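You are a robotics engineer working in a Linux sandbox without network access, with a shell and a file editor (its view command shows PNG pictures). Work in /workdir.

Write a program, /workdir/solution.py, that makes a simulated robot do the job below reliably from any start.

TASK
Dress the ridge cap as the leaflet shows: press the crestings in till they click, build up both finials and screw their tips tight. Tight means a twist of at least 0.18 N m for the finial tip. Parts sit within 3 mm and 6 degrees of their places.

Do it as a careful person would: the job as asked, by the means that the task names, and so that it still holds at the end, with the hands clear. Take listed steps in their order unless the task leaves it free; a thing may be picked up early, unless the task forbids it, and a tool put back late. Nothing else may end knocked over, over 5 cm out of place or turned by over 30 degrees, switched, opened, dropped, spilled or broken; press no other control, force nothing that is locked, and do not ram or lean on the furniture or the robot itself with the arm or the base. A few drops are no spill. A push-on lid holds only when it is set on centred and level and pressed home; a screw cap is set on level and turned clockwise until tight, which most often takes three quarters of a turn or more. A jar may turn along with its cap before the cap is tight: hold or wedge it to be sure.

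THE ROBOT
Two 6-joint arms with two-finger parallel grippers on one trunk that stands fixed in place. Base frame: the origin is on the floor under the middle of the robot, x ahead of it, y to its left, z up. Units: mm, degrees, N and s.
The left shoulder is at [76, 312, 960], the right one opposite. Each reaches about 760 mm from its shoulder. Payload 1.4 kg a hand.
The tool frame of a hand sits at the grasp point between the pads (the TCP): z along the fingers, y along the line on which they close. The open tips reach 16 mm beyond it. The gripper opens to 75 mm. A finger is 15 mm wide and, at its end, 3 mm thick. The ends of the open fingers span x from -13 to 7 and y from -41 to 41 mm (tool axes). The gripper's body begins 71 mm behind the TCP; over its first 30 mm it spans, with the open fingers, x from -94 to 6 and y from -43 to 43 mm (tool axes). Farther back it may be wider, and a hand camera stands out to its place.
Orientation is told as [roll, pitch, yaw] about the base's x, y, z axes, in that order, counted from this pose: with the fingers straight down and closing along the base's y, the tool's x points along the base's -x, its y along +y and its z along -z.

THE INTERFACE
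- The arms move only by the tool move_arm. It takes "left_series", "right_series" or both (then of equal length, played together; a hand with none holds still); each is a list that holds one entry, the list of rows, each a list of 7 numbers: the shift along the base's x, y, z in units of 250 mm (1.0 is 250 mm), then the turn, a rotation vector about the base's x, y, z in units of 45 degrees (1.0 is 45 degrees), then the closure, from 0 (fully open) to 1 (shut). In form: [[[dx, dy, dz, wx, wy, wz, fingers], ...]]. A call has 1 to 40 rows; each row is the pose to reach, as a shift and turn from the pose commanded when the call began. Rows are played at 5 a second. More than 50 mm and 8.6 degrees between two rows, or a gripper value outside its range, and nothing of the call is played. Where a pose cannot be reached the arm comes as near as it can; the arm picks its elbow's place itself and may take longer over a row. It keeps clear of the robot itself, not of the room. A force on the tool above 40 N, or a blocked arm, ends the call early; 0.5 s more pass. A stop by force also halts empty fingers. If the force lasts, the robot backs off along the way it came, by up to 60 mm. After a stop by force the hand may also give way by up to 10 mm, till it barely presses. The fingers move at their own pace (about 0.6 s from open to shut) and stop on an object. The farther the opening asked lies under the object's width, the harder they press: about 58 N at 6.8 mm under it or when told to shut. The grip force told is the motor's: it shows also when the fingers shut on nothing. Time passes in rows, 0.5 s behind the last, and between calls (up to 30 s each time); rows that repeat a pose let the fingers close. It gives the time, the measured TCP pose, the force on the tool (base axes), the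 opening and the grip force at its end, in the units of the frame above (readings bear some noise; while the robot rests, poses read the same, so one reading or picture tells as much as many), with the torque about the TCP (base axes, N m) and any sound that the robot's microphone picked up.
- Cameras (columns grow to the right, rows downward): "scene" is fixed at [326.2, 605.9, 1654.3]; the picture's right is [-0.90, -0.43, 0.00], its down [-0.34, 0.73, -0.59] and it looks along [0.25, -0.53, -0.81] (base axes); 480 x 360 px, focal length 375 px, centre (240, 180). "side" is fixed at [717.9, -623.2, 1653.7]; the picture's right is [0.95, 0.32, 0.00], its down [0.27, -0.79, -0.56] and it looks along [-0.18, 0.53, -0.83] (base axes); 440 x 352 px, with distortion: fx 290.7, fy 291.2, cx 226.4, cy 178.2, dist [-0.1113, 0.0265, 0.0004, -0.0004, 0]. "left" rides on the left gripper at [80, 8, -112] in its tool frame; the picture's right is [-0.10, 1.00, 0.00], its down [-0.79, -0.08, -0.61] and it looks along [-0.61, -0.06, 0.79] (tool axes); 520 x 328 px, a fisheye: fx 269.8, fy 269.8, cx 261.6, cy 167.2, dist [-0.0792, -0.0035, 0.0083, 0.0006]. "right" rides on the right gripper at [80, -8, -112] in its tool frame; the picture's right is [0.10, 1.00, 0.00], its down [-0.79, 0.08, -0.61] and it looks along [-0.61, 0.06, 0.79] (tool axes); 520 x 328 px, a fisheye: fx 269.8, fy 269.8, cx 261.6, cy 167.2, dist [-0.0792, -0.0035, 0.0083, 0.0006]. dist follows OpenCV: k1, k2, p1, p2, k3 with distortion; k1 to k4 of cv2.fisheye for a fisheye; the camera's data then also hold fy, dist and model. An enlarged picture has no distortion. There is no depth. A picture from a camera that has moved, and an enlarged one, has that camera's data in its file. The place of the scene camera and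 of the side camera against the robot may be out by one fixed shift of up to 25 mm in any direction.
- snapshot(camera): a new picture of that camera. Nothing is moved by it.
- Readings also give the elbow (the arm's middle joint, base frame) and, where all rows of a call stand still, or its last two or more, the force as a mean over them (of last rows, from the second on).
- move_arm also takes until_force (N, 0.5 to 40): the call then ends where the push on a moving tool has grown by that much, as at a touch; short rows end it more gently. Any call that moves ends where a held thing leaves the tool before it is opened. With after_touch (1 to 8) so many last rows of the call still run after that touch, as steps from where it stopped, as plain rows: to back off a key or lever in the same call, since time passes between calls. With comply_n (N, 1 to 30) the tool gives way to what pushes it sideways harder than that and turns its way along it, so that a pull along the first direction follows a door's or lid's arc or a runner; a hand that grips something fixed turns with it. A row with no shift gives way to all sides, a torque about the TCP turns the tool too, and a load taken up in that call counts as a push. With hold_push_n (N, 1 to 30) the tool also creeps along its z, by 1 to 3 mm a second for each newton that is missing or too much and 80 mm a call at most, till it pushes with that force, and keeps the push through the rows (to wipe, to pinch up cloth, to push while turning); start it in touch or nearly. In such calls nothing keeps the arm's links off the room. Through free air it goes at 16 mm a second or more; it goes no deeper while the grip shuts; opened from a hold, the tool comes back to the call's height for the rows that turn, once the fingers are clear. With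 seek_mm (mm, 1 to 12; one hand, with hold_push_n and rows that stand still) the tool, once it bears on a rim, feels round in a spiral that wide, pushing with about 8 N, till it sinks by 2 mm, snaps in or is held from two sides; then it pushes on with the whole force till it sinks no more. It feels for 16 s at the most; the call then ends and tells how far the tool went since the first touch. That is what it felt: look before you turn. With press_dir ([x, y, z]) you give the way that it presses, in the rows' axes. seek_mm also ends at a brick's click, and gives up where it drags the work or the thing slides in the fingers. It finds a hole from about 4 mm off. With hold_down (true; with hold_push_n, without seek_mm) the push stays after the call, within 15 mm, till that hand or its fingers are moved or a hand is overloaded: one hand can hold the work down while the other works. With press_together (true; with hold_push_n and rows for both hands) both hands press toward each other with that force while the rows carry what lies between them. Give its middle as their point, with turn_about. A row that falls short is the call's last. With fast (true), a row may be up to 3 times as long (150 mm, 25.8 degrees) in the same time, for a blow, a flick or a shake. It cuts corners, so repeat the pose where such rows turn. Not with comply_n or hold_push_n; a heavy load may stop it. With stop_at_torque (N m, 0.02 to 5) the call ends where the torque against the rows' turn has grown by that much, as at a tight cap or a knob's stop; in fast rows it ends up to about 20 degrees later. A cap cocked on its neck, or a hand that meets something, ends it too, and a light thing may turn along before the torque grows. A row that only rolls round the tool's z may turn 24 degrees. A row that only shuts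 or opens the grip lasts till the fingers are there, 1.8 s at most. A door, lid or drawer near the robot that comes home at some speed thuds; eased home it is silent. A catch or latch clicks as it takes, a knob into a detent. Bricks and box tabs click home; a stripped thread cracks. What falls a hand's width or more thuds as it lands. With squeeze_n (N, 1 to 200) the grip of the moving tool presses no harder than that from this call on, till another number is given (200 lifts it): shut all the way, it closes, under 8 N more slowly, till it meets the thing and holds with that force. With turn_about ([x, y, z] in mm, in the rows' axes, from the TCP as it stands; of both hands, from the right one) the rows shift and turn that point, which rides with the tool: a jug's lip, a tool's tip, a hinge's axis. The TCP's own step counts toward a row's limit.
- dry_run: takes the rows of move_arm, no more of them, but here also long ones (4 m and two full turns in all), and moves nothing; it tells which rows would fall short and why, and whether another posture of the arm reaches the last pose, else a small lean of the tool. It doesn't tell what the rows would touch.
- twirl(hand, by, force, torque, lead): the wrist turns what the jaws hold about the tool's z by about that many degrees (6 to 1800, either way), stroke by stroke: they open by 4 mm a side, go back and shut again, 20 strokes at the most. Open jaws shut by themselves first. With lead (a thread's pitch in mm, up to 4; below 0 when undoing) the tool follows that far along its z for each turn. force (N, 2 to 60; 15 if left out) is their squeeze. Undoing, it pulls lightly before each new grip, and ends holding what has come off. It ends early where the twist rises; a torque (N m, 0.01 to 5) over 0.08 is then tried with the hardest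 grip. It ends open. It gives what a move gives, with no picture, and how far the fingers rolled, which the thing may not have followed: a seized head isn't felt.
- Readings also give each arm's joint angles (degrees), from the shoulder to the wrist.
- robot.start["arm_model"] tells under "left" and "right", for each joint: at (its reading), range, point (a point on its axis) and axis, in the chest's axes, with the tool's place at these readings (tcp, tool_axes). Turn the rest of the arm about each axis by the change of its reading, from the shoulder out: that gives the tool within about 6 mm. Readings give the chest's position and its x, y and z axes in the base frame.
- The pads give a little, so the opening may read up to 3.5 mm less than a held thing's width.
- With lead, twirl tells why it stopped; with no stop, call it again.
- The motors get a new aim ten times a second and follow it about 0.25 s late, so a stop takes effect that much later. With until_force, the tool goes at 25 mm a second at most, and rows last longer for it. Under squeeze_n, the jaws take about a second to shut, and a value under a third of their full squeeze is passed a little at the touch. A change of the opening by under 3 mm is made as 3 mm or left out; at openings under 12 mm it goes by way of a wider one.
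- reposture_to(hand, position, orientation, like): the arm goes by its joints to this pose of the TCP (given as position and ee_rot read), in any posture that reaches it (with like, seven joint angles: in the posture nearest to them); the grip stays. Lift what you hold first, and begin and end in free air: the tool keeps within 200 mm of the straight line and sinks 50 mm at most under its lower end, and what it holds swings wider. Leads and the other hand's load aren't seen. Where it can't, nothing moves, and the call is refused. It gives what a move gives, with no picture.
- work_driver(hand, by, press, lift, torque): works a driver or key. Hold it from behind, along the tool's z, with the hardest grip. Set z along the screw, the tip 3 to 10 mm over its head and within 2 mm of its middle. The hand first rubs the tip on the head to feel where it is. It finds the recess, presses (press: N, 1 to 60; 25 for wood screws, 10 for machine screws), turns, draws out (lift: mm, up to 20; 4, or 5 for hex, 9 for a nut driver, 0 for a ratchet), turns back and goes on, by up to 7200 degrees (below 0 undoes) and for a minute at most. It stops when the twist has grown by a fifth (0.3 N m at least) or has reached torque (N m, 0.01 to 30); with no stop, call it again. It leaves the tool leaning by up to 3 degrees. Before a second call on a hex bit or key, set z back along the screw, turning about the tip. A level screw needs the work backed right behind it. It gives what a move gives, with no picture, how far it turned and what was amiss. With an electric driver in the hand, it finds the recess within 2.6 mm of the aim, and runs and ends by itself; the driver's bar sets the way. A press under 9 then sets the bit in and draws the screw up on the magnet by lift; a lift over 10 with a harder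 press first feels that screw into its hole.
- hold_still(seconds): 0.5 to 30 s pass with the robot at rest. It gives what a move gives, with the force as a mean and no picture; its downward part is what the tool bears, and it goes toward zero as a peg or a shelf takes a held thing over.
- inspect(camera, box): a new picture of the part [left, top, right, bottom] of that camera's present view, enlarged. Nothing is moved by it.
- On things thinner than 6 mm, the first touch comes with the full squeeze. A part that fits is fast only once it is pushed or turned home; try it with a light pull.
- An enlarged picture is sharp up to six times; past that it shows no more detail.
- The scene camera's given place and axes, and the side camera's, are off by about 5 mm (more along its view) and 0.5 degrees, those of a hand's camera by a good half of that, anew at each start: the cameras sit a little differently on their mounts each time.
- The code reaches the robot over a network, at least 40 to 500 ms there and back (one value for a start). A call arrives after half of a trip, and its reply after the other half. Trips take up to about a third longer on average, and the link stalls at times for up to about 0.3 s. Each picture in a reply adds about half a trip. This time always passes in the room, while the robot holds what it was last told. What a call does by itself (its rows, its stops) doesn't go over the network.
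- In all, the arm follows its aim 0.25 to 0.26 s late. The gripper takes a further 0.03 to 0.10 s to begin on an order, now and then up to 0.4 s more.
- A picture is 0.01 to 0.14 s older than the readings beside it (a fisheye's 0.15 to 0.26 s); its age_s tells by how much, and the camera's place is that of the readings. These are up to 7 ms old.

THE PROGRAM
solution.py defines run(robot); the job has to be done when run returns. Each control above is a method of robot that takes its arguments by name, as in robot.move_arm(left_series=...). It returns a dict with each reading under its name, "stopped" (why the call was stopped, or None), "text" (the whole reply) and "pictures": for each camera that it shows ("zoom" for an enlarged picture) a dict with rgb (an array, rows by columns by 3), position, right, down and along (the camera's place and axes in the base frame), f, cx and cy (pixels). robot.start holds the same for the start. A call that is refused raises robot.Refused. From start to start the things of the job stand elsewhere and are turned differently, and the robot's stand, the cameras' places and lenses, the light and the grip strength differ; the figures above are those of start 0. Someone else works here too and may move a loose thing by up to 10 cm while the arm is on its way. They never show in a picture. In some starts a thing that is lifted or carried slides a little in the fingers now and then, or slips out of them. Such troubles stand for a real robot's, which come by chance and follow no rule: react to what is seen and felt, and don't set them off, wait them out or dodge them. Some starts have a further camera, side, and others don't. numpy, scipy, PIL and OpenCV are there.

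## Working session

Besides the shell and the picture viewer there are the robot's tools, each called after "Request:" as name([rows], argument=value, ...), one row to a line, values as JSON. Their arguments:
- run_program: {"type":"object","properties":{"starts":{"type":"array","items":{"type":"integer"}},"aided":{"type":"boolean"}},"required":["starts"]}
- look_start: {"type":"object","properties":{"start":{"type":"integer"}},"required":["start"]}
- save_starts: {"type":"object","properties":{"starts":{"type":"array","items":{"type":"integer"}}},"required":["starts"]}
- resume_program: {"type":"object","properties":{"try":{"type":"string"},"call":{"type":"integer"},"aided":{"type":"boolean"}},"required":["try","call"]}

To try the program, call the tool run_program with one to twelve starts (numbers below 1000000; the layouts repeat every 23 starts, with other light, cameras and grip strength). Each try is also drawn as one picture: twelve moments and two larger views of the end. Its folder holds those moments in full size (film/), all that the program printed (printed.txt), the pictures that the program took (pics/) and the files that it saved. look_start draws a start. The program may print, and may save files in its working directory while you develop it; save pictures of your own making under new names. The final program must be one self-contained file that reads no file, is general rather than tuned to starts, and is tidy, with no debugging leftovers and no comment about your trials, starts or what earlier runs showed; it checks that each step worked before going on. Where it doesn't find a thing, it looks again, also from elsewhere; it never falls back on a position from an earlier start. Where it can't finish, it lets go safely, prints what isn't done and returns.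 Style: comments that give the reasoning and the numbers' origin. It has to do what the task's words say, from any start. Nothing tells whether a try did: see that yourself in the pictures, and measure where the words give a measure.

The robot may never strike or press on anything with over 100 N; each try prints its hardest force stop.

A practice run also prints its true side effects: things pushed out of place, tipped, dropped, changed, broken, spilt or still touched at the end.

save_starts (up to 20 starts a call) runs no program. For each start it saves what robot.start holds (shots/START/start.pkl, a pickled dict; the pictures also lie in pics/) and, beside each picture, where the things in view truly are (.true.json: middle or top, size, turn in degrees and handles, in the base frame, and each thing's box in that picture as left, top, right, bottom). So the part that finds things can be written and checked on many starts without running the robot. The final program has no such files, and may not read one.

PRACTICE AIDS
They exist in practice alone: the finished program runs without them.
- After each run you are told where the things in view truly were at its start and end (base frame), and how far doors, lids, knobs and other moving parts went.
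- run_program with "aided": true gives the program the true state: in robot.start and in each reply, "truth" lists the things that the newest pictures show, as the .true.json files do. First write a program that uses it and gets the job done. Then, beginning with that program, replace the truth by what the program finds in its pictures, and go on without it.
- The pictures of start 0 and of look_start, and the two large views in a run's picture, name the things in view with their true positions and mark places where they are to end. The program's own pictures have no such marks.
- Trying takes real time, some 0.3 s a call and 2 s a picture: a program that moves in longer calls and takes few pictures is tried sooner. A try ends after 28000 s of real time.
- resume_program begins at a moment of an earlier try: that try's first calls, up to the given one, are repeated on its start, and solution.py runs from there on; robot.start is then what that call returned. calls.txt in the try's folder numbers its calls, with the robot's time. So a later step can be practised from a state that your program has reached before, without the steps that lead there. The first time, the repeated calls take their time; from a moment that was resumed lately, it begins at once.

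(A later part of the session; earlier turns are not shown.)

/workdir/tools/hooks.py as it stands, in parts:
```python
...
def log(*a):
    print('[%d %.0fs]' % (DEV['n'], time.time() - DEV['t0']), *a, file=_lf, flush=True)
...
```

```bash
cd /workdir; for s in 1 2; do echo == $s; grep "TROUBLE\|MOVED\|INHAND\|FITTED\|EXTRA\|missing\|Error\|SCREW" runs/034_start$s/log.txt | sed 's/TRUE//; s/  */ /g' | cut -c1-170; done
```

```text
== 1
[0 0s] MOVED clover cresting [536. 10. 783.] -> [509. -96. 783.] yaw -70.0 tilt 0
[1 1s] MOVED clover cresting [509. -96. 783.] -> [536. 10. 783.] yaw -99.0 tilt 0
[1 1s] MOVED clover cresting [536. 10. 783.] -> [509. -96. 783.] yaw -70.0 tilt 0
[2 2s] MOVED clover cresting [509. -96. 783.] -> [536. 10. 783.] yaw -99.0 tilt 0
[2 2s] MOVED clover cresting [536. 10. 783.] -> [509. -96. 783.] yaw -70.0 tilt 0
[3 3s] MOVED clover cresting [509. -96. 783.] -> [536. 10. 783.] yaw -99.0 tilt 0
[3 3s] MOVED clover cresting [536. 10. 783.] -> [509. -96. 783.] yaw -70.0 tilt 0
[4 4s] MOVED clover cresting [509. -96. 783.] -> [536. 10. 783.] yaw -99.0 tilt 0
[4 4s] MOVED clover cresting [536. 10. 783.] -> [509. -96. 783.] yaw -70.0 tilt 0
[5 5s] MOVED clover cresting [509. -96. 783.] -> [536. 10. 783.] yaw -99.0 tilt 0
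[5 5s] MOVED clover cresting [536. 10. 783.] -> [509. -96. 783.] yaw -70.0 tilt 0
[6 5s] MOVED clover cresting [509. -96. 783.] -> [536. 10. 783.] yaw -99.0 tilt 0
[6 5s] MOVED clover cresting [536. 10. 783.] -> [509. -96. 783.] yaw -70.0 tilt 0
[7 6s] MOVED clover cresting [509. -96. 783.] -> [536. 10. 783.] yaw -99.0 tilt 0
[7 6s] MOVED clover cresting [536. 10. 783.] -> [509. -96. 783.] yaw -70.0 tilt 0
[8 8s] MOVED clover cresting [509. -96. 783.] -> [536. 10. 783.] yaw -99.0 tilt 0
[8 8s] MOVED clover cresting [536. 10. 783.] -> [509. -96. 783.] yaw -70.0 tilt 0
[9 9s] MOVED clover cresting [509. -96. 783.] -> [536. 10. 783.] yaw -99.0 tilt 0
[9 9s] MOVED clover cresting [536. 10. 783.] -> [509. -96. 783.] yaw -70.0 tilt 0
[10 10s] MOVED clover cresting [509. -96. 783.] -> [536. 10. 783.] yaw -99.0 tilt 0
[10 10s] MOVED clover cresting [536. 10. 783.] -> [509. -96. 783.] yaw -70.0 tilt 0
[11 11s] MOVED clover cresting [509. -96. 783.] -> [536. 10. 783.] yaw -99.0 tilt 0
[11 11s] MOVED clover cresting [536. 10. 783.] -> [509. -96. 783.] yaw -70.0 tilt 0
[12 13s] MOVED clover cresting [509. -96. 783.] -> [536. 10. 783.] yaw -99.0 tilt 0
[12 13s] MOVED clover cresting [536. 10. 783.] -> [509. -96. 783.] yaw -70.0 tilt 0
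[13 14s] MOVED clover cresting [509. -96. 783.] -> [536. 10. 783.] yaw -99.0 tilt 0
[13 14s] MOVED clover cresting [536. 10. 783.] -> [509. -96. 783.] yaw -70.0 tilt 0
[14 15s] MOVED clover cresting [509. -96. 783.] -> [536. 10. 783.] yaw -99.0 tilt 0
[14 15s] MOVED clover cresting [536. 10. 783.] -> [509. -96. 783.] yaw -70.0 tilt 0
[15 17s] MOVED clover cresting [509. -96. 783.] -> [536. 10. 783.] yaw -99.0 tilt 0
[15 17s] MOVED clover cresting [536. 10. 783.] -> [509. -96. 783.] yaw -70.0 tilt 0
[16 18s] MOVED clover cresting [509. -96. 783.] -> [536. 10. 783.] yaw -99.0 tilt 0
[16 18s] MOVED clover cresting [536. 10. 783.] -> [509. -96. 783.] yaw -70.0 tilt 0
[17 19s] MOVED clover cresting [509. -96. 783.] -> [536. 10. 783.] yaw -99.0 tilt 0
[17 19s] MOVED clover cresting [536. 10. 783.] -> [509. -96. 783.] yaw -70.0 tilt 0
[18 21s] MOVED clover cresting [509. -96. 783.] -> [536. 10. 783.] yaw -99.0 tilt 0
[18 21s] MOVED clover cresting [536. 10. 783.] -> [509. -96. 783.] yaw -70.0 tilt 0
[19 22s] MOVED clover cresting [509. -96. 783.] -> [536. 10. 783.] yaw -99.0 tilt 0
[19 22s] MOVED clover cresting [536. 10. 783.] -> [509. -96. 783.] yaw -70.0 tilt 0
[20 23s] MOVED clover cresting [509. -96. 783.] -> [536. 10. 783.] yaw -99.0 tilt 0
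[20 23s] MOVED clover cresting [536. 10. 783.] -> [509. -96. 783.] yaw -70.0 tilt 0
[21 23s] MOVED clover cresting [509. -96. 783.] -> [536. 10. 783.] yaw -99.0 tilt 0
[21 23s] MOVED clover cresting [536. 10. 783.] -> [509. -96. 783.] yaw -70.0 tilt 0
[22 24s] MOVED clover cresting [509. -96. 783.] -> [536. 10. 783.] yaw -99.0 tilt 0
[22 24s] MOVED clover cresting [536. 10. 783.] -> [509. -96. 783.] yaw -70.0 tilt 0
[23 26s] MOVED clover cresting [509. -96. 783.] -> [536. 10. 783.] yaw -99.0 tilt 0
[23 26s] MOVED clover cresting [536. 10. 783.] -> [509. -96. 783.] yaw -70.0 tilt 0
[24 27s] MOVED clover cresting [509. -96. 783.] -> [536. 10. 783.] yaw -99.0 tilt 0
[24 27s] MOVED clover cresting [536. 10. 783.] -> [509. -96. 783.] yaw -70.0 tilt 0
[25 28s] MOVED clover cresting [509. -96. 783.] -> [536. 10. 783.] yaw -99.0 tilt 0
[25 28s] MOVED clover cresting [536. 10. 783.] -> [509. -96. 783.] yaw -70.0 tilt 0
[26 30s] MOVED clover cresting [509. -96. 783.] -> [536. 10. 783.] yaw -99.0 tilt 0
[26 30s] MOVED clover cresting [536. 10. 783.] -> [509. -96. 783.] yaw -70.0 tilt 0
[27 30s] MOVED clover cresting [509. -96. 783.] -> [536. 10. 783.] yaw -99.0 tilt 0
[27 30s] MOVED clover cresting [536. 10. 783.] -> [509. -96. 783.] yaw -70.0 tilt 0
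[28 31s] MOVED clover cresting [509. -96. 783.] -> [536. 10. 783.] yaw -99.0 tilt 0
[28 31s] MOVED clover cresting [536. 10. 783.] -> [509. -96. 783.] yaw -70.0 tilt 0
[29 32s] MOVED clover cresting [509. -96. 783.] -> [536. 10. 783.] yaw -99.0 tilt 0
[29 32s] MOVED clover cresting [536. 10. 783.] -> [509. -96. 783.] yaw -70.0 tilt 0
[30 33s] MOVED clover cresting [509. -96. 783.] -> [536. 10. 783.] yaw -99.0 tilt 0
[30 33s] MOVED clover cresting [536. 10. 783.] -> [509. -96. 783.] yaw -70.0 tilt 0
[31 33s] MOVED clover cresting [509. -96. 783.] -> [536. 10. 783.] yaw -99.0 tilt 0
[31 33s] MOVED clover cresting [536. 10. 783.] -> [509. -96. 783.] yaw -70.0 tilt 0
[32 35s] MOVED clover cresting [509. -96. 783.] -> [536. 10. 783.] yaw -99.0 tilt 0
[32 35s] MOVED clover cresting [536. 10. 783.] -> [509. -96. 783.] yaw -70.0 tilt 0
[33 35s] MOVED clover cresting [509. -96. 783.] -> [536. 10. 783.] yaw -99.0 tilt 0
[33 35s] MOVED clover cresting [536. 10. 783.] -> [509. -96. 783.] yaw -70.0 tilt 0
[34 37s] MOVED clover cresting [509. -96. 783.] -> [536. 10. 783.] yaw -99.0 tilt 0
[34 37s] MOVED clover cresting [536. 10. 783.] -> [509. -96. 783.] yaw -70.0 tilt 0
[35 37s] MOVED clover cresting [509. -96. 783.] -> [536. 10. 783.] yaw -99.0 tilt 0
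[35 37s] MOVED clover cresting [536. 10. 783.] -> [509. -96. 783.] yaw -70.0 tilt 0
[36 38s] MOVED clover cresting [509. -96. 783.] -> [536. 10. 783.] yaw -99.0 tilt 0
[36 38s] MOVED clover cresting [536. 10. 783.] -> [509. -96. 783.] yaw -70.0 tilt 0
[37 38s] MOVED clover cresting [509. -96. 783.] -> [536. 10. 783.] yaw -99.0 tilt 0
[37 38s] MOVED clover cresting [536. 10. 783.] -> [509. -96. 783.] yaw -70.0 tilt 0
[38 39s] MOVED clover cresting [509. -96. 783.] -> [536. 10. 783.] yaw -99.0 tilt 0
[38 39s] MOVED clover cresting [536. 10. 783.] -> [509. -96. 783.] yaw -70.0 tilt 0
[39 39s] MOVED clover cresting [509. -96. 783.] -> [536. 10. 783.] yaw -99.0 tilt 0
[39 39s] MOVED clover cresting [536. 10. 783.] -> [509. -96. 783.] yaw -70.0 tilt 0
[40 40s] MOVED clover cresting [509. -96. 783.] -> [536. 10. 783.] yaw -99.0 tilt 0
[40 40s] MOVED clover cresting [536. 10. 783.] -> [509. -96. 783.] yaw -70.0 tilt 0
[41 42s] MOVED clover cresting [509. -96. 783.] -> [536. 10. 783.] yaw -99.0 tilt 0
[41 42s] MOVED clover cresting [536. 10. 783.] -> [509. -96. 783.] yaw -70.0 tilt 0
[42 43s] MOVED clover cresting [509. -96. 783.] -> [536. 10. 783.] yaw -99.0 tilt 0
[42 43s] MOVED clover cresting [536. 10. 783.] -> [509. -96. 783.] yaw -70.0 tilt 0
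[43 45s] MOVED clover cresting [509. -96. 783.] -> [536. 10. 783.] yaw -99.0 tilt 0
[43 45s] MOVED clover cresting [536. 10. 783.] -> [509. -96. 783.] yaw -70.0 tilt 0
[44 46s] MOVED clover cresting [509. -96. 783.] -> [536. 10. 783.] yaw -99.0 tilt 0
[44 46s] MOVED clover cresting [536. 10. 783.] -> [509. -96. 783.] yaw -70.0 tilt 0
[45 47s] MOVED clover cresting [509. -96. 783.] -> [536. 10. 783.] yaw -99.0 tilt 0
[45 47s] MOVED clover cresting [536. 10. 783.] -> [509. -96. 783.] yaw -70.0 tilt 0
[46 49s] MOVED clover cresting [509. -96. 783.] -> [536. 10. 783.] yaw -99.0 tilt 0
[46 49s] MOVED clover cresting [536. 10. 783.] -> [509. -96. 783.] yaw -70.0 tilt 0
[47 50s] MOVED clover cresting [509. -96. 783.] -> [536. 10. 783.] yaw -99.0 tilt 0
[47 50s] MOVED clover cresting [536. 10. 783.] -> [509. -96. 783.] yaw -70.0 tilt 0
[48 51s] MOVED clover cresting [509. -96. 783.] -> [536. 10. 783.] yaw -99.0 tilt 0
[48 51s] MOVED clover cresting [536. 10. 783.] -> [509. -96. 783.] yaw -70.0 tilt 0
[49 51s] MOVED clover cresting [509. -96. 783.] -> [536. 10. 783.] yaw -99.0 tilt 0
[49 51s] MOVED clover cresting [536. 10. 783.] -> [509. -96. 783.] yaw -70.0 tilt 0
[50 52s] MOVED clover cresting [509. -96. 783.] -> [536. 10. 783.] yaw -99.0 tilt 0
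[50 52s] MOVED clover cresting [536. 10. 783.] -> [509. -96. 783.] yaw -70.0 tilt 0
[51 54s] MOVED clover cresting [509. -96. 783.] -> [536. 10. 783.] yaw -99.0 tilt 0
[51 54s] MOVED clover cresting [536. 10. 783.] -> [509. -96. 783.] yaw -70.0 tilt 0
[52 54s] MOVED clover cresting [509. -96. 783.] -> [536. 10. 783.] yaw -99.0 tilt 0
[52 54s] MOVED clover cresting [536. 10. 783.] -> [509. -96. 783.] yaw -70.0 tilt 0
[53 55s] MOVED clover cresting [509. -96. 783.] -> [536. 10. 783.] yaw -99.0 tilt 0
[53 55s] MOVED clover cresting [536. 10. 783.] -> [509. -96. 783.] yaw -70.0 tilt 0
[54 56s] MOVED clover cresting [509. -96. 783.] -> [536. 10. 783.] yaw -99.0 tilt 0
[54 56s] MOVED clover cresting [536. 10. 783.] -> [509. -96. 783.] yaw -70.0 tilt 0
[55 58s] MOVED clover cresting [509. -96. 783.] -> [536. 10. 783.] yaw -99.0 tilt 0
[55 58s] MOVED clover cresting [536. 10. 783.] -> [509. -96. 783.] yaw -70.0 tilt 0
[56 58s] MOVED clover cresting [509. -96. 783.] -> [536. 10. 783.] yaw -99.0 tilt 0
[56 58s] MOVED clover cresting [536. 10. 783.] -> [509. -96. 783.] yaw -70.0 tilt 0
[57 59s] MOVED clover cresting [509. -96. 783.] -> [536. 10. 783.] yaw -99.0 tilt 0
[57 59s] MOVED clover cresting [536. 10. 783.] -> [509. -96. 783.] yaw -70.0 tilt 0
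[58 59s] MOVED clover cresting [509. -96. 783.] -> [536. 10. 783.] yaw -99.0 tilt 0
[58 59s] MOVED clover cresting [536. 10. 783.] -> [509. -96. 783.] yaw -70.0 tilt 0
[59 61s] MOVED clover cresting [509. -96. 783.] -> [536. 10. 783.] yaw -99.0 tilt 0
[59 61s] MOVED clover cresting [536. 10. 783.] -> [509. -96. 783.] yaw -70.0 tilt 0
[60 62s] MOVED clover cresting [509. -96. 783.] -> [536. 10. 783.] yaw -99.0 tilt 0
[60 62s] MOVED clover cresting [536. 10. 783.] -> [509. -96. 783.] yaw -70.0 tilt 0
[61 64s] MOVED clover cresting [509. -96. 783.] -> [536. 10. 783.] yaw -99.0 tilt 0
[61 64s] MOVED clover cresting [536. 10. 783.] -> [509. -96. 783.] yaw -70.0 tilt 0
[61 64s] missing []
[62 67s] MOVED clover cresting [509. -96. 783.] -> [536. 10. 783.] yaw -99.0 tilt 0
[62 67s] MOVED clover cresting [536. 10. 783.] -> [509. -96. 783.] yaw -70.0 tilt 0
[63 68s] MOVED clover cresting [509. -96. 783.] -> [536. 10. 783.] yaw -99.0 tilt 0
[63 68s] MOVED clover cresting [536. 10. 783.] -> [509. -96. 783.] yaw -70.0 tilt 0
[64 69s] MOVED clover cresting [509. -96. 783.] -> [536. 10. 783.] yaw -99.0 tilt 0
[64 69s] MOVED clover cresting [536. 10. 783.] -> [509. -96. 783.] yaw -70.0 tilt 0
[65 69s] MOVED clover cresting [509. -96. 783.] -> [536. 10. 783.] yaw -99.0 tilt 0
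[65 69s] MOVED clover cresting [536. 10. 783.] -> [509. -96. 783.] yaw -70.0 tilt 0
[66 70s] MOVED clover cresting [509. -96. 783.] -> [536. 10. 783.] yaw -99.0 tilt 0
[66 70s] MOVED clover cresting [536. 10. 783.] -> [509. -96. 783.] yaw -70.0 tilt 0
[67 71s] MOVED clover cresting [509. -96. 783.] -> [536. 10. 783.] yaw -99.0 tilt 0
[67 71s] MOVED clover cresting [536. 10. 783.] -> [509. -96. 783.] yaw -70.0 tilt 0
[68 71s] MOVED clover cresting [509. -96. 783.] -> [536. 10. 783.] yaw -99.0 tilt 0
[68 71s] MOVED clover cresting [536. 10. 783.] -> [509. -96. 783.] yaw -70.0 tilt 0
[69 72s] MOVED clover cresting [509. -96. 783.] -> [536. 10. 783.] yaw -99.0 tilt 0
[69 72s] MOVED clover cresting [536. 10. 783.] -> [509. -96. 783.] yaw -70.0 tilt 0
[70 73s] MOVED clover cresting [509. -96. 783.] -> [536. 10. 783.] yaw -99.0 tilt 0
[70 73s] MOVED clover cresting [536. 10. 783.] -> [509. -96. 783.] yaw -70.0 tilt 0
[71 74s] MOVED clover cresting [509. -96. 783.] -> [536. 10. 783.] yaw -99.0 tilt 0
[71 74s] MOVED clover cresting [536. 10. 783.] -> [509. -96. 783.] yaw -70.0 tilt 0
[72 74s] MOVED clover cresting [509. -96. 783.] -> [536. 10. 783.] yaw -99.0 tilt 0
[72 74s] MOVED clover cresting [536. 10. 783.] -> [509. -96. 783.] yaw -70.0 tilt 0
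[73 75s] MOVED clover cresting [509. -96. 783.] -> [536. 10. 783.] yaw -99.0 tilt 0
[73 75s] MOVED clover cresting [536. 10. 783.] -> [509. -96. 783.] yaw -70.0 tilt 0
[74 76s] MOVED clover cresting [509. -96. 783.] -> [536. 10. 783.] yaw -99.0 tilt 0
[74 76s] MOVED clover cresting [536. 10. 783.] -> [509. -96. 783.] yaw -70.0 tilt 0
[75 76s] MOVED clover cresting [509. -96. 783.] -> [536. 10. 783.] yaw -99.0 tilt 0
[75 76s] MOVED clover cresting [536. 10. 783.] -> [509. -96. 783.] yaw -70.0 tilt 0
[76 77s] MOVED clover cresting [509. -96. 783.] -> [536. 10. 783.] yaw -99.0 tilt 0
[76 77s] MOVED clover cresting [536. 10. 783.] -> [509. -96. 783.] yaw -70.0 tilt 0
[77 77s] MOVED clover cresting [509. -96. 783.] -> [536. 10. 783.] yaw -99.0 tilt 0
[77 77s] MOVED clover cresting [536. 10. 783.] -> [509. -96. 783.] yaw -70.0 tilt 0
[78 78s] MOVED clover cresting [509. -96. 783.] -> [536. 10. 783.] yaw -99.0 tilt 0
[78 78s] MOVED clover cresting [536. 10. 783.] -> [509. -96. 783.] yaw -70.0 tilt 0
[79 79s] MOVED clover cresting [509. -96. 783.] -> [536. 10. 783.] yaw -99.0 tilt 0
[79 79s] MOVED clover cresting [536. 10. 783.] -> [509. -96. 783.] yaw -70.0 tilt 0
[80 79s] MOVED clover cresting [509. -96. 783.] -> [536. 10. 783.] yaw -99.0 tilt 0
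[80 79s] MOVED clover cresting [536. 10. 783.] -> [509. -96. 783.] yaw -70.0 tilt 0
[81 79s] MOVED clover cresting [509. -96. 783.] -> [536. 10. 783.] yaw -99.0 tilt 0
[81 79s] MOVED clover cresting [536. 10. 783.] -> [509. -96. 783.] yaw -70.0 tilt 0
[82 80s] MOVED clover cresting [509. -96. 783.] -> [536. 10. 783.] yaw -99.0 tilt 0
[82 80s] MOVED clover cresting [536. 10. 783.] -> [509. -96. 783.] yaw -70.0 tilt 0
[83 80s] MOVED clover cresting [509. -96. 783.] -> [536. 10. 783.] yaw -99.0 tilt 0
[83 80s] MOVED clover cresting [536. 10. 783.] -> [509. -96. 783.] yaw -70.0 tilt 0
[84 81s] MOVED clover cresting [509. -96. 783.] -> [536. 10. 783.] yaw -99.0 tilt 0
[84 81s] MOVED clover cresting [536. 10. 783.] -> [509. -96. 783.] yaw -70.0 tilt 0
[85 83s] MOVED clover cresting [509. -96. 783.] -> [535. 7. 783.] yaw -99.0 tilt 0
[85 83s] MOVED clover cresting [535. 7. 783.] -> [509. -96. 783.] yaw -70.0 tilt 0
[86 84s] MOVED clover cresting [509. -96. 783.] -> [535. 7. 783.] yaw -99.0 tilt 0
[86 84s] MOVED clover cresting [535. 7. 783.] -> [509. -96. 783.] yaw -70.0 tilt 0
[87 84s] MOVED clover cresting [509. -96. 783.] -> [535. 7. 783.] yaw -99.0 tilt 0
[87 84s] MOVED clover cresting [535. 7. 783.] -> [509. -96. 783.] yaw -70.0 tilt 0
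[88 85s] MOVED clover cresting [509. -96. 783.] -> [535. 7. 783.] yaw -99.0 tilt 0
[88 85s] MOVED clover cresting [535. 7. 783.] -> [509. -96. 783.] yaw -70.0 tilt 0
[89 88s] MOVED clover cresting [509. -96. 783.] -> [535. 7. 783.] yaw -99.0 tilt 0
[89 88s] MOVED clover cresting [535. 7. 783.] -> [509. -96. 783.] yaw -70.0 tilt 0
< truncated lines 183-7907 >
...3.] -> [ 677. -113. 820.] yaw -98.0 tilt 4
[1412 1899s] MOVED clover cresting [ 677. -113. 820.] -> [ 521. -110. 783.] yaw -101.0 tilt 0
[1413 1901s] MOVED clover cresting [ 521. -110. 783.] -> [ 677. -113. 820.] yaw -98.0 tilt 4
[1413 1901s] MOVED clover cresting [ 677. -113. 820.] -> [ 521. -110. 783.] yaw -101.0 tilt 0
[1414 1903s] MOVED clover cresting [ 521. -110. 783.] -> [ 677. -113. 820.] yaw -98.0 tilt 4
[1414 1903s] MOVED clover cresting [ 677. -113. 820.] -> [ 521. -110. 783.] yaw -101.0 tilt 0
[1415 1904s] MOVED clover cresting [ 521. -110. 783.] -> [ 677. -113. 820.] yaw -98.0 tilt 4
[1415 1904s] MOVED clover cresting [ 677. -113. 820.] -> [ 521. -110. 783.] yaw -101.0 tilt 0
[1416 1905s] MOVED clover cresting [ 521. -110. 783.] -> [ 677. -113. 820.] yaw -98.0 tilt 4
[1416 1905s] MOVED clover cresting [ 677. -113. 820.] -> [ 521. -110. 783.] yaw -101.0 tilt 0
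[1417 1907s] MOVED clover cresting [ 521. -110. 783.] -> [ 677. -113. 820.] yaw -98.0 tilt 4
[1417 1907s] MOVED clover cresting [ 677. -113. 820.] -> [ 521. -110. 783.] yaw -101.0 tilt 0
[1418 1909s] MOVED clover cresting [ 521. -110. 783.] -> [ 677. -113. 820.] yaw -98.0 tilt 4
[1418 1909s] MOVED clover cresting [ 677. -113. 820.] -> [ 521. -110. 783.] yaw -101.0 tilt 0
[1419 1911s] MOVED clover cresting [ 521. -110. 783.] -> [ 677. -113. 820.] yaw -98.0 tilt 4
[1419 1911s] MOVED clover cresting [ 677. -113. 820.] -> [ 521. -110. 783.] yaw -101.0 tilt 0
[1420 1915s] MOVED clover cresting [ 521. -110. 783.] -> [ 677. -113. 820.] yaw -98.0 tilt 4
[1420 1915s] MOVED clover cresting [ 677. -113. 820.] -> [ 521. -110. 783.] yaw -101.0 tilt 0
[1421 1917s] MOVED clover cresting [ 521. -110. 783.] -> [ 677. -113. 820.] yaw -98.0 tilt 4
[1421 1917s] MOVED clover cresting [ 677. -113. 820.] -> [ 521. -110. 783.] yaw -101.0 tilt 0
[1422 1918s] MOVED clover cresting [ 521. -110. 783.] -> [ 677. -113. 820.] yaw -98.0 tilt 4
[1422 1918s] MOVED clover cresting [ 677. -113. 820.] -> [ 521. -110. 783.] yaw -101.0 tilt 0
[1423 1919s] MOVED clover cresting [ 521. -110. 783.] -> [ 677. -113. 820.] yaw -98.0 tilt 4
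[1423 1919s] MOVED clover cresting [ 677. -113. 820.] -> [ 521. -110. 783.] yaw -101.0 tilt 0
[1424 1926s] MOVED clover cresting [ 521. -110. 783.] -> [ 677. -113. 820.] yaw -98.0 tilt 4
[1424 1926s] MOVED clover cresting [ 677. -113. 820.] -> [ 521. -110. 783.] yaw -101.0 tilt 0
[1425 1933s] MOVED clover cresting [ 521. -110. 783.] -> [ 677. -113. 820.] yaw -98.0 tilt 4
[1425 1933s] MOVED clover cresting [ 677. -113. 820.] -> [ 521. -110. 783.] yaw -101.0 tilt 0
[1426 1938s] MOVED clover cresting [ 521. -110. 783.] -> [ 677. -113. 820.] yaw -98.0 tilt 4
[1426 1938s] MOVED clover cresting [ 677. -113. 820.] -> [ 521. -110. 783.] yaw -101.0 tilt 0
[1427 1944s] MOVED clover cresting [ 521. -110. 783.] -> [ 677. -113. 820.] yaw -98.0 tilt 4
[1427 1944s] MOVED clover cresting [ 677. -113. 820.] -> [ 521. -110. 783.] yaw -101.0 tilt 0
[1428 1948s] EXTRA {'heard': 'thud'}
[1428 1948s] MOVED clover cresting [ 521. -110. 783.] -> [ 677. -113. 820.] yaw -98.0 tilt 4
[1428 1948s] MOVED clover cresting [ 677. -113. 820.] -> [ 521. -110. 783.] yaw -101.0 tilt 0
[1429 1966s] MOVED weather washer [716. 137. 761.] -> [712. 134. 761.] yaw 105.0 tilt 4
[1429 1966s] MOVED finial pedestal [714. 138. 783.] -> [711. 134. 782.] yaw 130.0 tilt 4
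[1429 1966s] MOVED end hood [ 663. -230. 778.] -> [ 673. -235. 778.] yaw -95.0 tilt 4
[1429 1966s] MOVED weather washer [ 663. -215. 809.] -> [ 672. -220. 809.] yaw -61.0 tilt 4
[1429 1966s] MOVED finial pedestal [ 662. -216. 831.] -> [ 670. -221. 831.] yaw -74.0 tilt 4
[1429 1966s] MOVED finial globe [ 659. -215. 871.] -> [ 668. -222. 871.] yaw -86.0 tilt 4
[1429 1966s] MOVED finial collar [ 657. -216. 899.] -> [ 666. -221. 899.] yaw 43.0 tilt 4
[1429 1966s] MOVED clover cresting [ 521. -110. 783.] -> [ 682. -118. 820.] yaw -96.0 tilt 4
[1429 1966s] MOVED ring cresting [705. 85. 814.] -> [703. 81. 814.] yaw -96.0 tilt 4
[1429 1966s] MOVED lily cresting [680. -66. 831.] -> [687. -68. 831.] yaw -96.0 tilt 4
[1429 1966s] MOVED clover cresting [ 682. -118. 820.] -> [ 521. -110. 783.] yaw -101.0 tilt 0
[1430 1967s] MOVED clover cresting [ 521. -110. 783.] -> [ 682. -118. 820.] yaw -96.0 tilt 4
[1430 1967s] MOVED clover cresting [ 682. -118. 820.] -> [ 521. -110. 783.] yaw -101.0 tilt 0
[1431 1967s] MOVED clover cresting [ 521. -110. 783.] -> [ 682. -118. 820.] yaw -96.0 tilt 4
[1431 1967s] MOVED clover cresting [ 682. -118. 820.] -> [ 521. -110. 783.] yaw -101.0 tilt 0
[1432 1969s] MOVED clover cresting [ 521. -110. 783.] -> [ 682. -118. 820.] yaw -96.0 tilt 4
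[1432 1969s] MOVED clover cresting [ 682. -118. 820.] -> [ 521. -110. 783.] yaw -101.0 tilt 0
[1433 1971s] MOVED clover cresting [ 521. -110. 783.] -> [ 682. -118. 820.] yaw -96.0 tilt 4
[1433 1971s] MOVED clover cresting [ 682. -118. 820.] -> [ 521. -110. 783.] yaw -101.0 tilt 0
[1434 1974s] MOVED clover cresting [ 521. -110. 783.] -> [ 682. -118. 820.] yaw -96.0 tilt 4
[1434 1974s] MOVED clover cresting [ 682. -118. 820.] -> [ 521. -110. 783.] yaw -101.0 tilt 0
[1435 1974s] MOVED clover cresting [ 521. -110. 783.] -> [ 682. -118. 820.] yaw -96.0 tilt 4
[1435 1974s] MOVED clover cresting [ 682. -118. 820.] -> [ 521. -110. 783.] yaw -101.0 tilt 0
[1436 1978s] MOVED finial collar [708. 137. 807.] -> [707. 133. 806.] yaw 19.0 tilt 3
[1436 1978s] MOVED weather washer [ 672. -220. 809.] -> [ 676. -222. 810.] yaw -60.0 tilt 3
[1436 1978s] MOVED finial pedestal [ 670. -221. 831.] -> [ 674. -223. 832.] yaw -73.0 tilt 3
[1436 1978s] MOVED finial globe [ 668. -222. 871.] -> [ 672. -223. 872.] yaw -85.0 tilt 3
[1436 1978s] MOVED finial collar [ 666. -221. 899.] -> [ 671. -222. 900.] yaw 44.0 tilt 3
[1436 1978s] MOVED clover cresting [ 521. -110. 783.] -> [ 684. -119. 821.] yaw -95.0 tilt 3
[1436 1978s] MOVED finial tip [699. 136. 957.] -> [698. 132. 957.] yaw 87.0 tilt 3
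[1436 1978s] MOVED clover cresting [ 684. -119. 821.] -> [ 521. -110. 783.] yaw -101.0 tilt 0
[1437 1998s] MOVED end hood [ 673. -235. 778.] -> [ 678. -237. 780.] yaw -94.0 tilt 3
[1437 1998s] MOVED clover cresting [ 521. -110. 783.] -> [ 685. -120. 821.] yaw -95.0 tilt 3
[1437 1998s] MOVED clover cresting [ 685. -120. 821.] -> [ 521. -110. 783.] yaw -101.0 tilt 0
[1438 2001s] MOVED finial pedestal [711. 134. 782.] -> [707. 133. 782.] yaw 131.0 tilt 4
[1438 2001s] MOVED clover cresting [ 521. -110. 783.] -> [ 683. -120. 820.] yaw -95.0 tilt 4
[1438 2001s] MOVED finial tip [698. 132. 957.] -> [694. 131. 956.] yaw 87.0 tilt 4
[1438 2001s] MOVED clover cresting [ 683. -120. 820.] -> [ 521. -110. 783.] yaw -101.0 tilt 0
[1439 2010s] MOVED clover cresting [ 521. -110. 783.] -> [ 683. -120. 820.] yaw -95.0 tilt 4
[1439 2010s] MOVED clover cresting [ 683. -120. 820.] -> [ 521. -110. 783.] yaw -101.0 tilt 0
[1440 2010s] MOVED clover cresting [ 521. -110. 783.] -> [ 683. -120. 820.] yaw -95.0 tilt 4
[1440 2010s] MOVED clover cresting [ 683. -120. 820.] -> [ 521. -110. 783.] yaw -101.0 tilt 0
[1441 2011s] MOVED clover cresting [ 521. -110. 783.] -> [ 683. -120. 820.] yaw -95.0 tilt 4
[1441 2011s] MOVED clover cresting [ 683. -120. 820.] -> [ 521. -110. 783.] yaw -101.0 tilt 0
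[1442 2012s] MOVED clover cresting [ 521. -110. 783.] -> [ 683. -120. 820.] yaw -95.0 tilt 4
[1442 2012s] MOVED clover cresting [ 683. -120. 820.] -> [ 521. -110. 783.] yaw -101.0 tilt 0
[1443 2016s] MOVED weather washer [712. 134. 761.] -> [708. 132. 760.] yaw 106.0 tilt 4
[1443 2016s] MOVED clover cresting [ 521. -110. 783.] -> [ 683. -120. 821.] yaw -95.0 tilt 4
[1443 2016s] MOVED clover cresting [ 683. -120. 821.] -> [ 521. -110. 783.] yaw -101.0 tilt 0
[1444 2047s] MOVED end hood [ 678. -237. 780.] -> [ 674. -238. 780.] yaw -94.0 tilt 3
[1444 2047s] MOVED clover cresting [ 521. -110. 783.] -> [ 682. -120. 821.] yaw -95.0 tilt 3
[1444 2047s] MOVED ring cresting [703. 81. 814.] -> [699. 79. 813.] yaw -95.0 tilt 3
[1444 2047s] MOVED clover cresting [ 682. -120. 821.] -> [ 521. -110. 783.] yaw -101.0 tilt 0
[1445 2051s] MOVED finial collar [707. 133. 806.] -> [702. 132. 806.] yaw 19.0 tilt 4
[1445 2051s] MOVED finial globe [ 672. -223. 872.] -> [ 667. -223. 871.] yaw -83.0 tilt 4
[1445 2051s] MOVED finial collar [ 671. -222. 900.] -> [ 666. -224. 899.] yaw 125.0 tilt 4
[1445 2051s] MOVED clover cresting [ 521. -110. 783.] -> [ 680. -120. 820.] yaw -95.0 tilt 4
[1445 2051s] MOVED lily cresting [687. -68. 831.] -> [684. -71. 831.] yaw -95.0 tilt 4
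[1445 2051s] MOVED clover cresting [ 680. -120. 820.] -> [ 521. -110. 783.] yaw -101.0 tilt 0
[1446 2064s] MOVED clover cresting [ 521. -110. 783.] -> [ 680. -121. 820.] yaw -95.0 tilt 4
[1446 2064s] MOVED clover cresting [ 680. -121. 820.] -> [ 521. -110. 783.] yaw -101.0 tilt 0
[1447 2065s] MOVED clover cresting [ 521. -110. 783.] -> [ 680. -121. 820.] yaw -95.0 tilt 4
[1447 2065s] MOVED clover cresting [ 680. -121. 820.] -> [ 521. -110. 783.] yaw -101.0 tilt 0
[1448 2066s] MOVED clover cresting [ 521. -110. 783.] -> [ 680. -121. 820.] yaw -95.0 tilt 4
[1448 2066s] MOVED clover cresting [ 680. -121. 820.] -> [ 521. -110. 783.] yaw -101.0 tilt 0
[1449 2067s] MOVED clover cresting [ 521. -110. 783.] -> [ 680. -121. 820.] yaw -95.0 tilt 4
[1449 2067s] MOVED clover cresting [ 680. -121. 820.] -> [ 521. -110. 783.] yaw -101.0 tilt 0
[1450 2072s] MOVED finial pedestal [707. 133. 782.] -> [703. 132. 782.] yaw 131.0 tilt 3
[1450 2072s] MOVED finial globe [ 667. -223. 871.] -> [ 672. -224. 872.] yaw -87.0 tilt 3
[1450 2072s] MOVED finial collar [ 666. -224. 899.] -> [ 670. -224. 900.] yaw 146.0 tilt 3
[1450 2072s] MOVED clover cresting [ 521. -110. 783.] -> [ 682. -121. 821.] yaw -95.0 tilt 3
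[1450 2072s] MOVED clover cresting [ 682. -121. 821.] -> [ 521. -110. 783.] yaw -101.0 tilt 0
[1451 2098s] EXTRA {'stopped in row 11 (right hand)': 'the torque grew by the amount asked; the commanded pose is now the measured one'}
[1451 2098s] MOVED weather washer [708. 132. 760.] -> [701. 131. 760.] yaw 107.0 tilt 4
[1451 2098s] MOVED finial pedestal [703. 132. 782.] -> [699. 131. 782.] yaw 132.0 tilt 4
[1451 2098s] MOVED finial collar [702. 132. 806.] -> [697. 131. 806.] yaw 20.0 tilt 4
[1451 2098s] MOVED clover cresting [ 521. -110. 783.] -> [ 679. -122. 820.] yaw -94.0 tilt 4
[1451 2098s] MOVED ring cresting [699. 79. 813.] -> [693. 78. 813.] yaw -94.0 tilt 4
[1451 2098s] MOVED finial tip [694. 131. 956.] -> [688. 130. 956.] yaw 88.0 tilt 4
[1451 2098s] MOVED clover cresting [ 679. -122. 820.] -> [ 521. -110. 783.] yaw -101.0 tilt 0
[1452 2103s] MOVED end hood [ 674. -238. 780.] -> [ 679. -240. 779.] yaw -92.0 tilt 4
[1452 2103s] MOVED clover cresting [ 521. -110. 783.] -> [ 682. -122. 821.] yaw -94.0 tilt 4
[1452 2103s] MOVED clover cresting [ 682. -122. 821.] -> [ 521. -110. 783.] yaw -101.0 tilt 0
[1453 2110s] MOVED clover cresting [ 521. -110. 783.] -> [ 682. -122. 820.] yaw -94.0 tilt 4
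[1453 2110s] MOVED clover cresting [ 682. -122. 820.] -> [ 521. -110. 783.] yaw -101.0 tilt 0
[1454 2115s] MOVED weather washer [ 676. -222. 810.] -> [ 680. -224. 810.] yaw -58.0 tilt 3
[1454 2115s] MOVED finial collar [ 670. -224. 900.] -> [ 674. -225. 900.] yaw 148.0 tilt 3
[1454 2115s] MOVED clover cresting [ 521. -110. 783.] -> [ 683. -122. 821.] yaw -94.0 tilt 3
[1454 2115s] MOVED clover cresting [ 683. -122. 821.] -> [ 521. -110. 783.] yaw -101.0 tilt 0
[1455 2119s] MOVED clover cresting [ 521. -110. 783.] -> [ 683. -122. 821.] yaw -94.0 tilt 3
[1455 2119s] MOVED clover cresting [ 683. -122. 821.] -> [ 521. -110. 783.] yaw -101.0 tilt 0
[1456 2124s] MOVED clover cresting [ 521. -110. 783.] -> [ 683. -122. 821.] yaw -94.0 tilt 4
[1456 2124s] MOVED clover cresting [ 683. -122. 821.] -> [ 521. -110. 783.] yaw -101.0 tilt 0
[1457 2129s] MOVED finial globe [ 672. -224. 872.] -> [ 676. -225. 872.] yaw -86.0 tilt 3
[1457 2129s] MOVED clover cresting [ 521. -110. 783.] -> [ 684. -122. 821.] yaw -94.0 tilt 3
[1457 2129s] MOVED clover cresting [ 684. -122. 821.] -> [ 521. -110. 783.] yaw -101.0 tilt 0
[1458 2134s] MOVED finial pedestal [ 674. -223. 832.] -> [ 678. -225. 832.] yaw -71.0 tilt 3
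[1458 2134s] MOVED clover cresting [ 521. -110. 783.] -> [ 684. -122. 821.] yaw -94.0 tilt 3
[1458 2134s] MOVED clover cresting [ 684. -122. 821.] -> [ 521. -110. 783.] yaw -101.0 tilt 0
[1459 2139s] MOVED clover cresting [ 521. -110. 783.] -> [ 684. -121. 821.] yaw -94.0 tilt 3
[1459 2139s] MOVED clover cresting [ 684. -121. 821.] -> [ 521. -110. 783.] yaw -101.0 tilt 0
[1460 2144s] MOVED clover cresting [ 521. -110. 783.] -> [ 684. -121. 821.] yaw -94.0 tilt 3
[1460 2144s] MOVED clover cresting [ 684. -121. 821.] -> [ 521. -110. 783.] yaw -101.0 tilt 0
[1461 2148s] MOVED clover cresting [ 521. -110. 783.] -> [ 684. -122. 821.] yaw -94.0 tilt 3
[1461 2148s] MOVED clover cresting [ 684. -122. 821.] -> [ 521. -110. 783.] yaw -101.0 tilt 0
[1462 2152s] MOVED clover cresting [ 521. -110. 783.] -> [ 684. -121. 821.] yaw -94.0 tilt 3
[1462 2152s] MOVED clover cresting [ 684. -121. 821.] -> [ 521. -110. 783.] yaw -101.0 tilt 0
[1463 2157s] MOVED clover cresting [ 521. -110. 783.] -> [ 685. -121. 821.] yaw -94.0 tilt 2
[1463 2157s] MOVED finial tip [688. 130. 956.] -> [693. 130. 956.] yaw 88.0 tilt 2
[1463 2157s] MOVED clover cresting [ 685. -121. 821.] -> [ 521. -110. 783.] yaw -101.0 tilt 0
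[1464 2162s] MOVED clover cresting [ 521. -110. 783.] -> [ 684. -121. 821.] yaw -94.0 tilt 3
[1464 2162s] MOVED clover cresting [ 684. -121. 821.] -> [ 521. -110. 783.] yaw -101.0 tilt 0
[1465 2166s] MOVED clover cresting [ 521. -110. 783.] -> [ 685. -121. 821.] yaw -94.0 tilt 3
[1465 2166s] MOVED clover cresting [ 685. -121. 821.] -> [ 521. -110. 783.] yaw -101.0 tilt 0
[1466 2169s] MOVED clover cresting [ 521. -110. 783.] -> [ 683. -122. 820.] yaw -94.0 tilt 4
[1466 2169s] MOVED finial tip [693. 130. 956.] -> [687. 130. 956.] yaw 89.0 tilt 4
[1466 2169s] MOVED clover cresting [ 683. -122. 820.] -> [ 521. -110. 783.] yaw -101.0 tilt 0
[1466 2169s] SCREWED h 5.8 
[1467 2171s] MOVED clover cresting [ 521. -110. 783.] -> [ 683. -122. 820.] yaw -94.0 tilt 4
[1467 2171s] MOVED clover cresting [ 683. -122. 820.] -> [ 521. -110. 783.] yaw -101.0 tilt 0
[1468 2172s] MOVED clover cresting [ 521. -110. 783.] -> [ 683. -122. 820.] yaw -94.0 tilt 4
[1468 2172s] MOVED clover cresting [ 683. -122. 820.] -> [ 521. -110. 783.] yaw -101.0 tilt 0
[1469 2173s] MOVED clover cresting [ 521. -110. 783.] -> [ 683. -122. 820.] yaw -94.0 tilt 4
[1469 2173s] MOVED clover cresting [ 683. -122. 820.] -> [ 521. -110. 783.] yaw -101.0 tilt 0
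[1470 2174s] MOVED clover cresting [ 521. -110. 783.] -> [ 683. -122. 820.] yaw -94.0 tilt 4
[1470 2174s] MOVED clover cresting [ 683. -122. 820.] -> [ 521. -110. 783.] yaw -101.0 tilt 0
[1471 2177s] MOVED clover cresting [ 521. -110. 783.] -> [ 683. -122. 820.] yaw -94.0 tilt 4
[1471 2177s] MOVED clover cresting [ 683. -122. 820.] -> [ 521. -110. 783.] yaw -101.0 tilt 0
[1471 2177s] FITTED tip -1 [-0.01 0.22 0.13 -0.07 0.02 -0. ] 
```

```bash
cd /workdir && cat > E <<'E'
#!/bin/sh
# events of a run: E 034_start1 [pattern] [max lines]
cd /workdir; for d in runs/$1*; do echo "== $d"; grep -E "${2:-TROUBLE|FITTED|Error|SCREW|thud}" $d/log.txt | grep -v "MOVED clover" | sed 's/TRUE//; s/  */ /g; s/\.0\b//g' | cut -c1-${W:-150} | head -${3:-60}; done
E
chmod +x E; W=110 ./E 034_start1 "TROUBLE|Error|SCREW|thud|PLAN"; W=110 ./E 034_start2 "TROUBLE|Error|SCREW|thud|PLAN"
```

```text
== runs/034_start1
[61 64s] PLAN lily 1 right 0.90 lean 57.5 [537.27 75.54 759.63] bearings -9 -0
[115 121s] PLAN lily -1 right 0.59 lean 52.5 [ 546.4 -235.79 759.61] bearings 19 -0
[157 165s] PLAN clover 1 left 0.76 lean 57.5 [524.4 2.75 759.57] bearings -9 -0
[195 206s] TROUBLE the clover doesn't click
[211 222s] PLAN clover 1 left 1.42 lean 67.5 [ 501. -101.68 760.59] bearings 20 -0
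[215 228s] TROUBLE the clover isn't where it was
[229 243s] PLAN clover 1 left 1.36 lean 67.5 [497.44 -98.49 760.4 ] bearings 20 -0
[368 387s] TROUBLE the clover isn't in the hand
[409 430s] TROUBLE the clover can't be reached
[450 473s] TROUBLE the clover can't be reached
[462 486s] TROUBLE the clover can't be reached
[466 489s] PLAN ring 1 left 0.59 lean 52.5 [546.9 144.16 759.4 ] bearings -9 -0
[511 548s] PLAN ring -1 right 0.55 lean 52.5 [ 515.98 -159.31 759.71] bearings 20 -0
[598 640s] PLAN hood 1 left 0.94 lean 60 [724.78 294.31 739.05] bearings -4 10
[697 765s] PLAN hood -1 right 0.94 lean 60 [ 665.67 -422.21 739.93] bearings 15 -10
[760 837s] PLAN washer 1 left 1.88 lean 50 [440.25 259.62 740.43] bearings -10 -0
[764 843s] TROUBLE the washer isn't where it was
[778 864s] PLAN washer 1 left 1.95 lean 50 [415.75 183.82 739.93] bearings -20 -0
[819 921s] PLAN washer -1 right 2.01 lean 50 [ 537.68 -432.06 739.86] bearings 20 -0
[823 927s] TROUBLE the washer isn't where it was
[849 962s] PLAN washer -1 right 1.98 lean 47.5 [ 536.32 -433.16 739.7 ] bearings 20 20
[908 1051s] PLAN pedestal 1 left 0.54 lean 52.5 [562.66 272.87 740.36] bearings 0 -20
[951 1127s] PLAN pedestal -1 right 0.49 lean 47.5 [ 465.13 -454.31 740.92] bearings -20 10
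[1005 1213s] PLAN globe 1 left 0.53 lean 52.5 [571.08 374.12 740.47] bearings 10 -20
[1025 1237s] TROUBLE the globe isn't in the hand
[1037 1258s] PLAN globe 1 left 0.54 lean 50 [571.89 374.53 739.73] bearings 10 -20
[1056 1281s] TROUBLE the globe isn't in the hand
[1069 1301s] PLAN globe 1 left 0.55 lean 50 [570.64 374.98 739.59] bearings 10 -20
[1085 1320s] TROUBLE the globe isn't in the hand
[1098 1339s] PLAN globe -1 right 0.50 lean 47.5 [ 546.13 -330.96 740.38] bearings -10 10
[1141 1397s] PLAN collar 1 left 0.60 lean 47.5 [490.16 334.79 740.63] bearings -0 -20
[1186 1471s] PLAN collar -1 right 0.58 lean 47.5 [ 423.55 -310.79 741.24] bearings 0 10
[1242 1546s] PLAN tip 1 left 1.10 lean 47.5 [602.31 445.68 740.34] bearings 40 -10
[1310 1725s] SCREWED h 4.8 [671, 128, 948] yaw -47 tilt 0 z [908, 987] err [-11.48 -5.91 -2.66]
[1315 1737s] PLAN tip -1 right 0.72 lean 45 [ 462.75 -385.56 741.08] bearings -10 -0
[1383 1959s] SCREWED h 6.2 
== runs/034_start2
[70 76s] PLAN lily 1 left 1.00 lean 67.5 [471.74 83.09 759.96] bearings 2 -1
[74 81s] TROUBLE the lily isn't where it was
[128 148s] PLAN lily 1 left 1.07 lean 67.5 [473.43 81.92 760.27] bearings 2 -1
[132 153s] TROUBLE the lily isn't where it was
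[162 187s] PLAN lily 1 left 1.09 lean 67.5 [473.94 81.65 759.95] bearings 2 -1
[166 193s] TROUBLE the lily isn't where it was
[191 220s] PLAN lily -1 right 0.59 lean 50 [ 485.78 -250.14 759.65] bearings -12 -1
[253 285s] TROUBLE the clover can't be reached
[257 287s] TROUBLE the clover can't be reached
[261 289s] TROUBLE the clover can't be reached
[265 292s] PLAN clover -1 right 0.57 lean 45 [476.81 11.11 760.15] bearings 1 -1
[312 347s] PLAN ring 1 left 0.67 lean 55 [470.95 154.27 759.67] bearings 2 -1
[387 423s] PLAN ring -1 right 1.34 lean 52.5 [ 500.68 -180.68 759.72] bearings -13 -1
[438 479s] PLAN hood 1 left 1.67 lean 65 [753.29 276.91 739.41] bearings -22 19
[471 511s] TROUBLE the hood isn't in the hand
[515 565s] TROUBLE the hood can't be reached
[557 615s] TROUBLE the hood can't be reached
[600 668s] PLAN hood -1 right 1.11 lean 62.5 [ 737.33 -364.38 738.96] bearings 25 19
[702 802s] PLAN washer 1 left 1.67 lean 50 [452.33 243.8 740.34] bearings -10 -11
[754 868s] PLAN washer -1 right 1.89 lean 47.5 [ 599.01 -494.83 740.09] bearings -40 19
[758 875s] TROUBLE the washer isn't where it was
[801 930s] PLAN washer -1 right 1.90 lean 47.5 [ 599.81 -496.01 739.77] bearings -40 19
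[805 936s] TROUBLE the washer isn't where it was
[840 986s] PLAN washer -1 right 1.90 lean 47.5 [ 600.21 -496.03 739.76] bearings -40 19
[905 1083s] PLAN pedestal 1 left 0.65 lean 57.5 [559.33 122.72 739.93] bearings -40 -21
[953 1167s] PLAN pedestal -1 right 0.48 lean 47.5 [ 493.44 -466.83 741.13] bearings -20 9
[1017 1272s] PLAN globe 1 left 1.00 lean 52.5 [552.83 350.15 740.06] bearings 60 -21
[1021 1280s] TROUBLE the globe isn't where it was
[1032 1300s] PLAN globe 1 left 0.99 lean 52.5 [553.2 350.78 739.94] bearings 60 -21
[1054 1322s] TROUBLE the globe isn't in the hand
[1065 1338s] PLAN globe 1 left 1.07 lean 55 [525.11 342.51 740.1 ] bearings -10 -21
[1069 1344s] TROUBLE the globe isn't where it was
[1079 1359s] PLAN globe -1 right 0.48 lean 47.5 [ 543.47 -342.67 740.67] bearings -10 9
[1146 1442s] PLAN collar 1 left 1.48 lean 50 [547.45 285.56 740.23] bearings 20 -21
[1217 1541s] EXTRA {'heard': 'thud'}
[1222 1551s] PLAN collar -1 right 0.59 lean 45 [ 449.97 -333.7 741.23] bearings -10 -1
[1297 1648s] PLAN tip 1 left 1.67 lean 50 [487.4 361.71 740.63] bearings -10 -11
[1301 1656s] TROUBLE the tip isn't where it was
[1315 1677s] PLAN tip 1 left 1.66 lean 50 [454.12 359.75 739.82] bearings 10 -11
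[1377 1843s] SCREWED h 5.2 [703, 136, 957] yaw 84 tilt 4 z [917, 998] err [-33.53 -13.79 -11.31]
[1382 1856s] PLAN tip -1 right 0.68 lean 45 [ 619.26 -361.29 740.54] bearings -10 -1
[1428 1948s] EXTRA {'heard': 'thud'}
[1466 2169s] SCREWED h 5.8 
```

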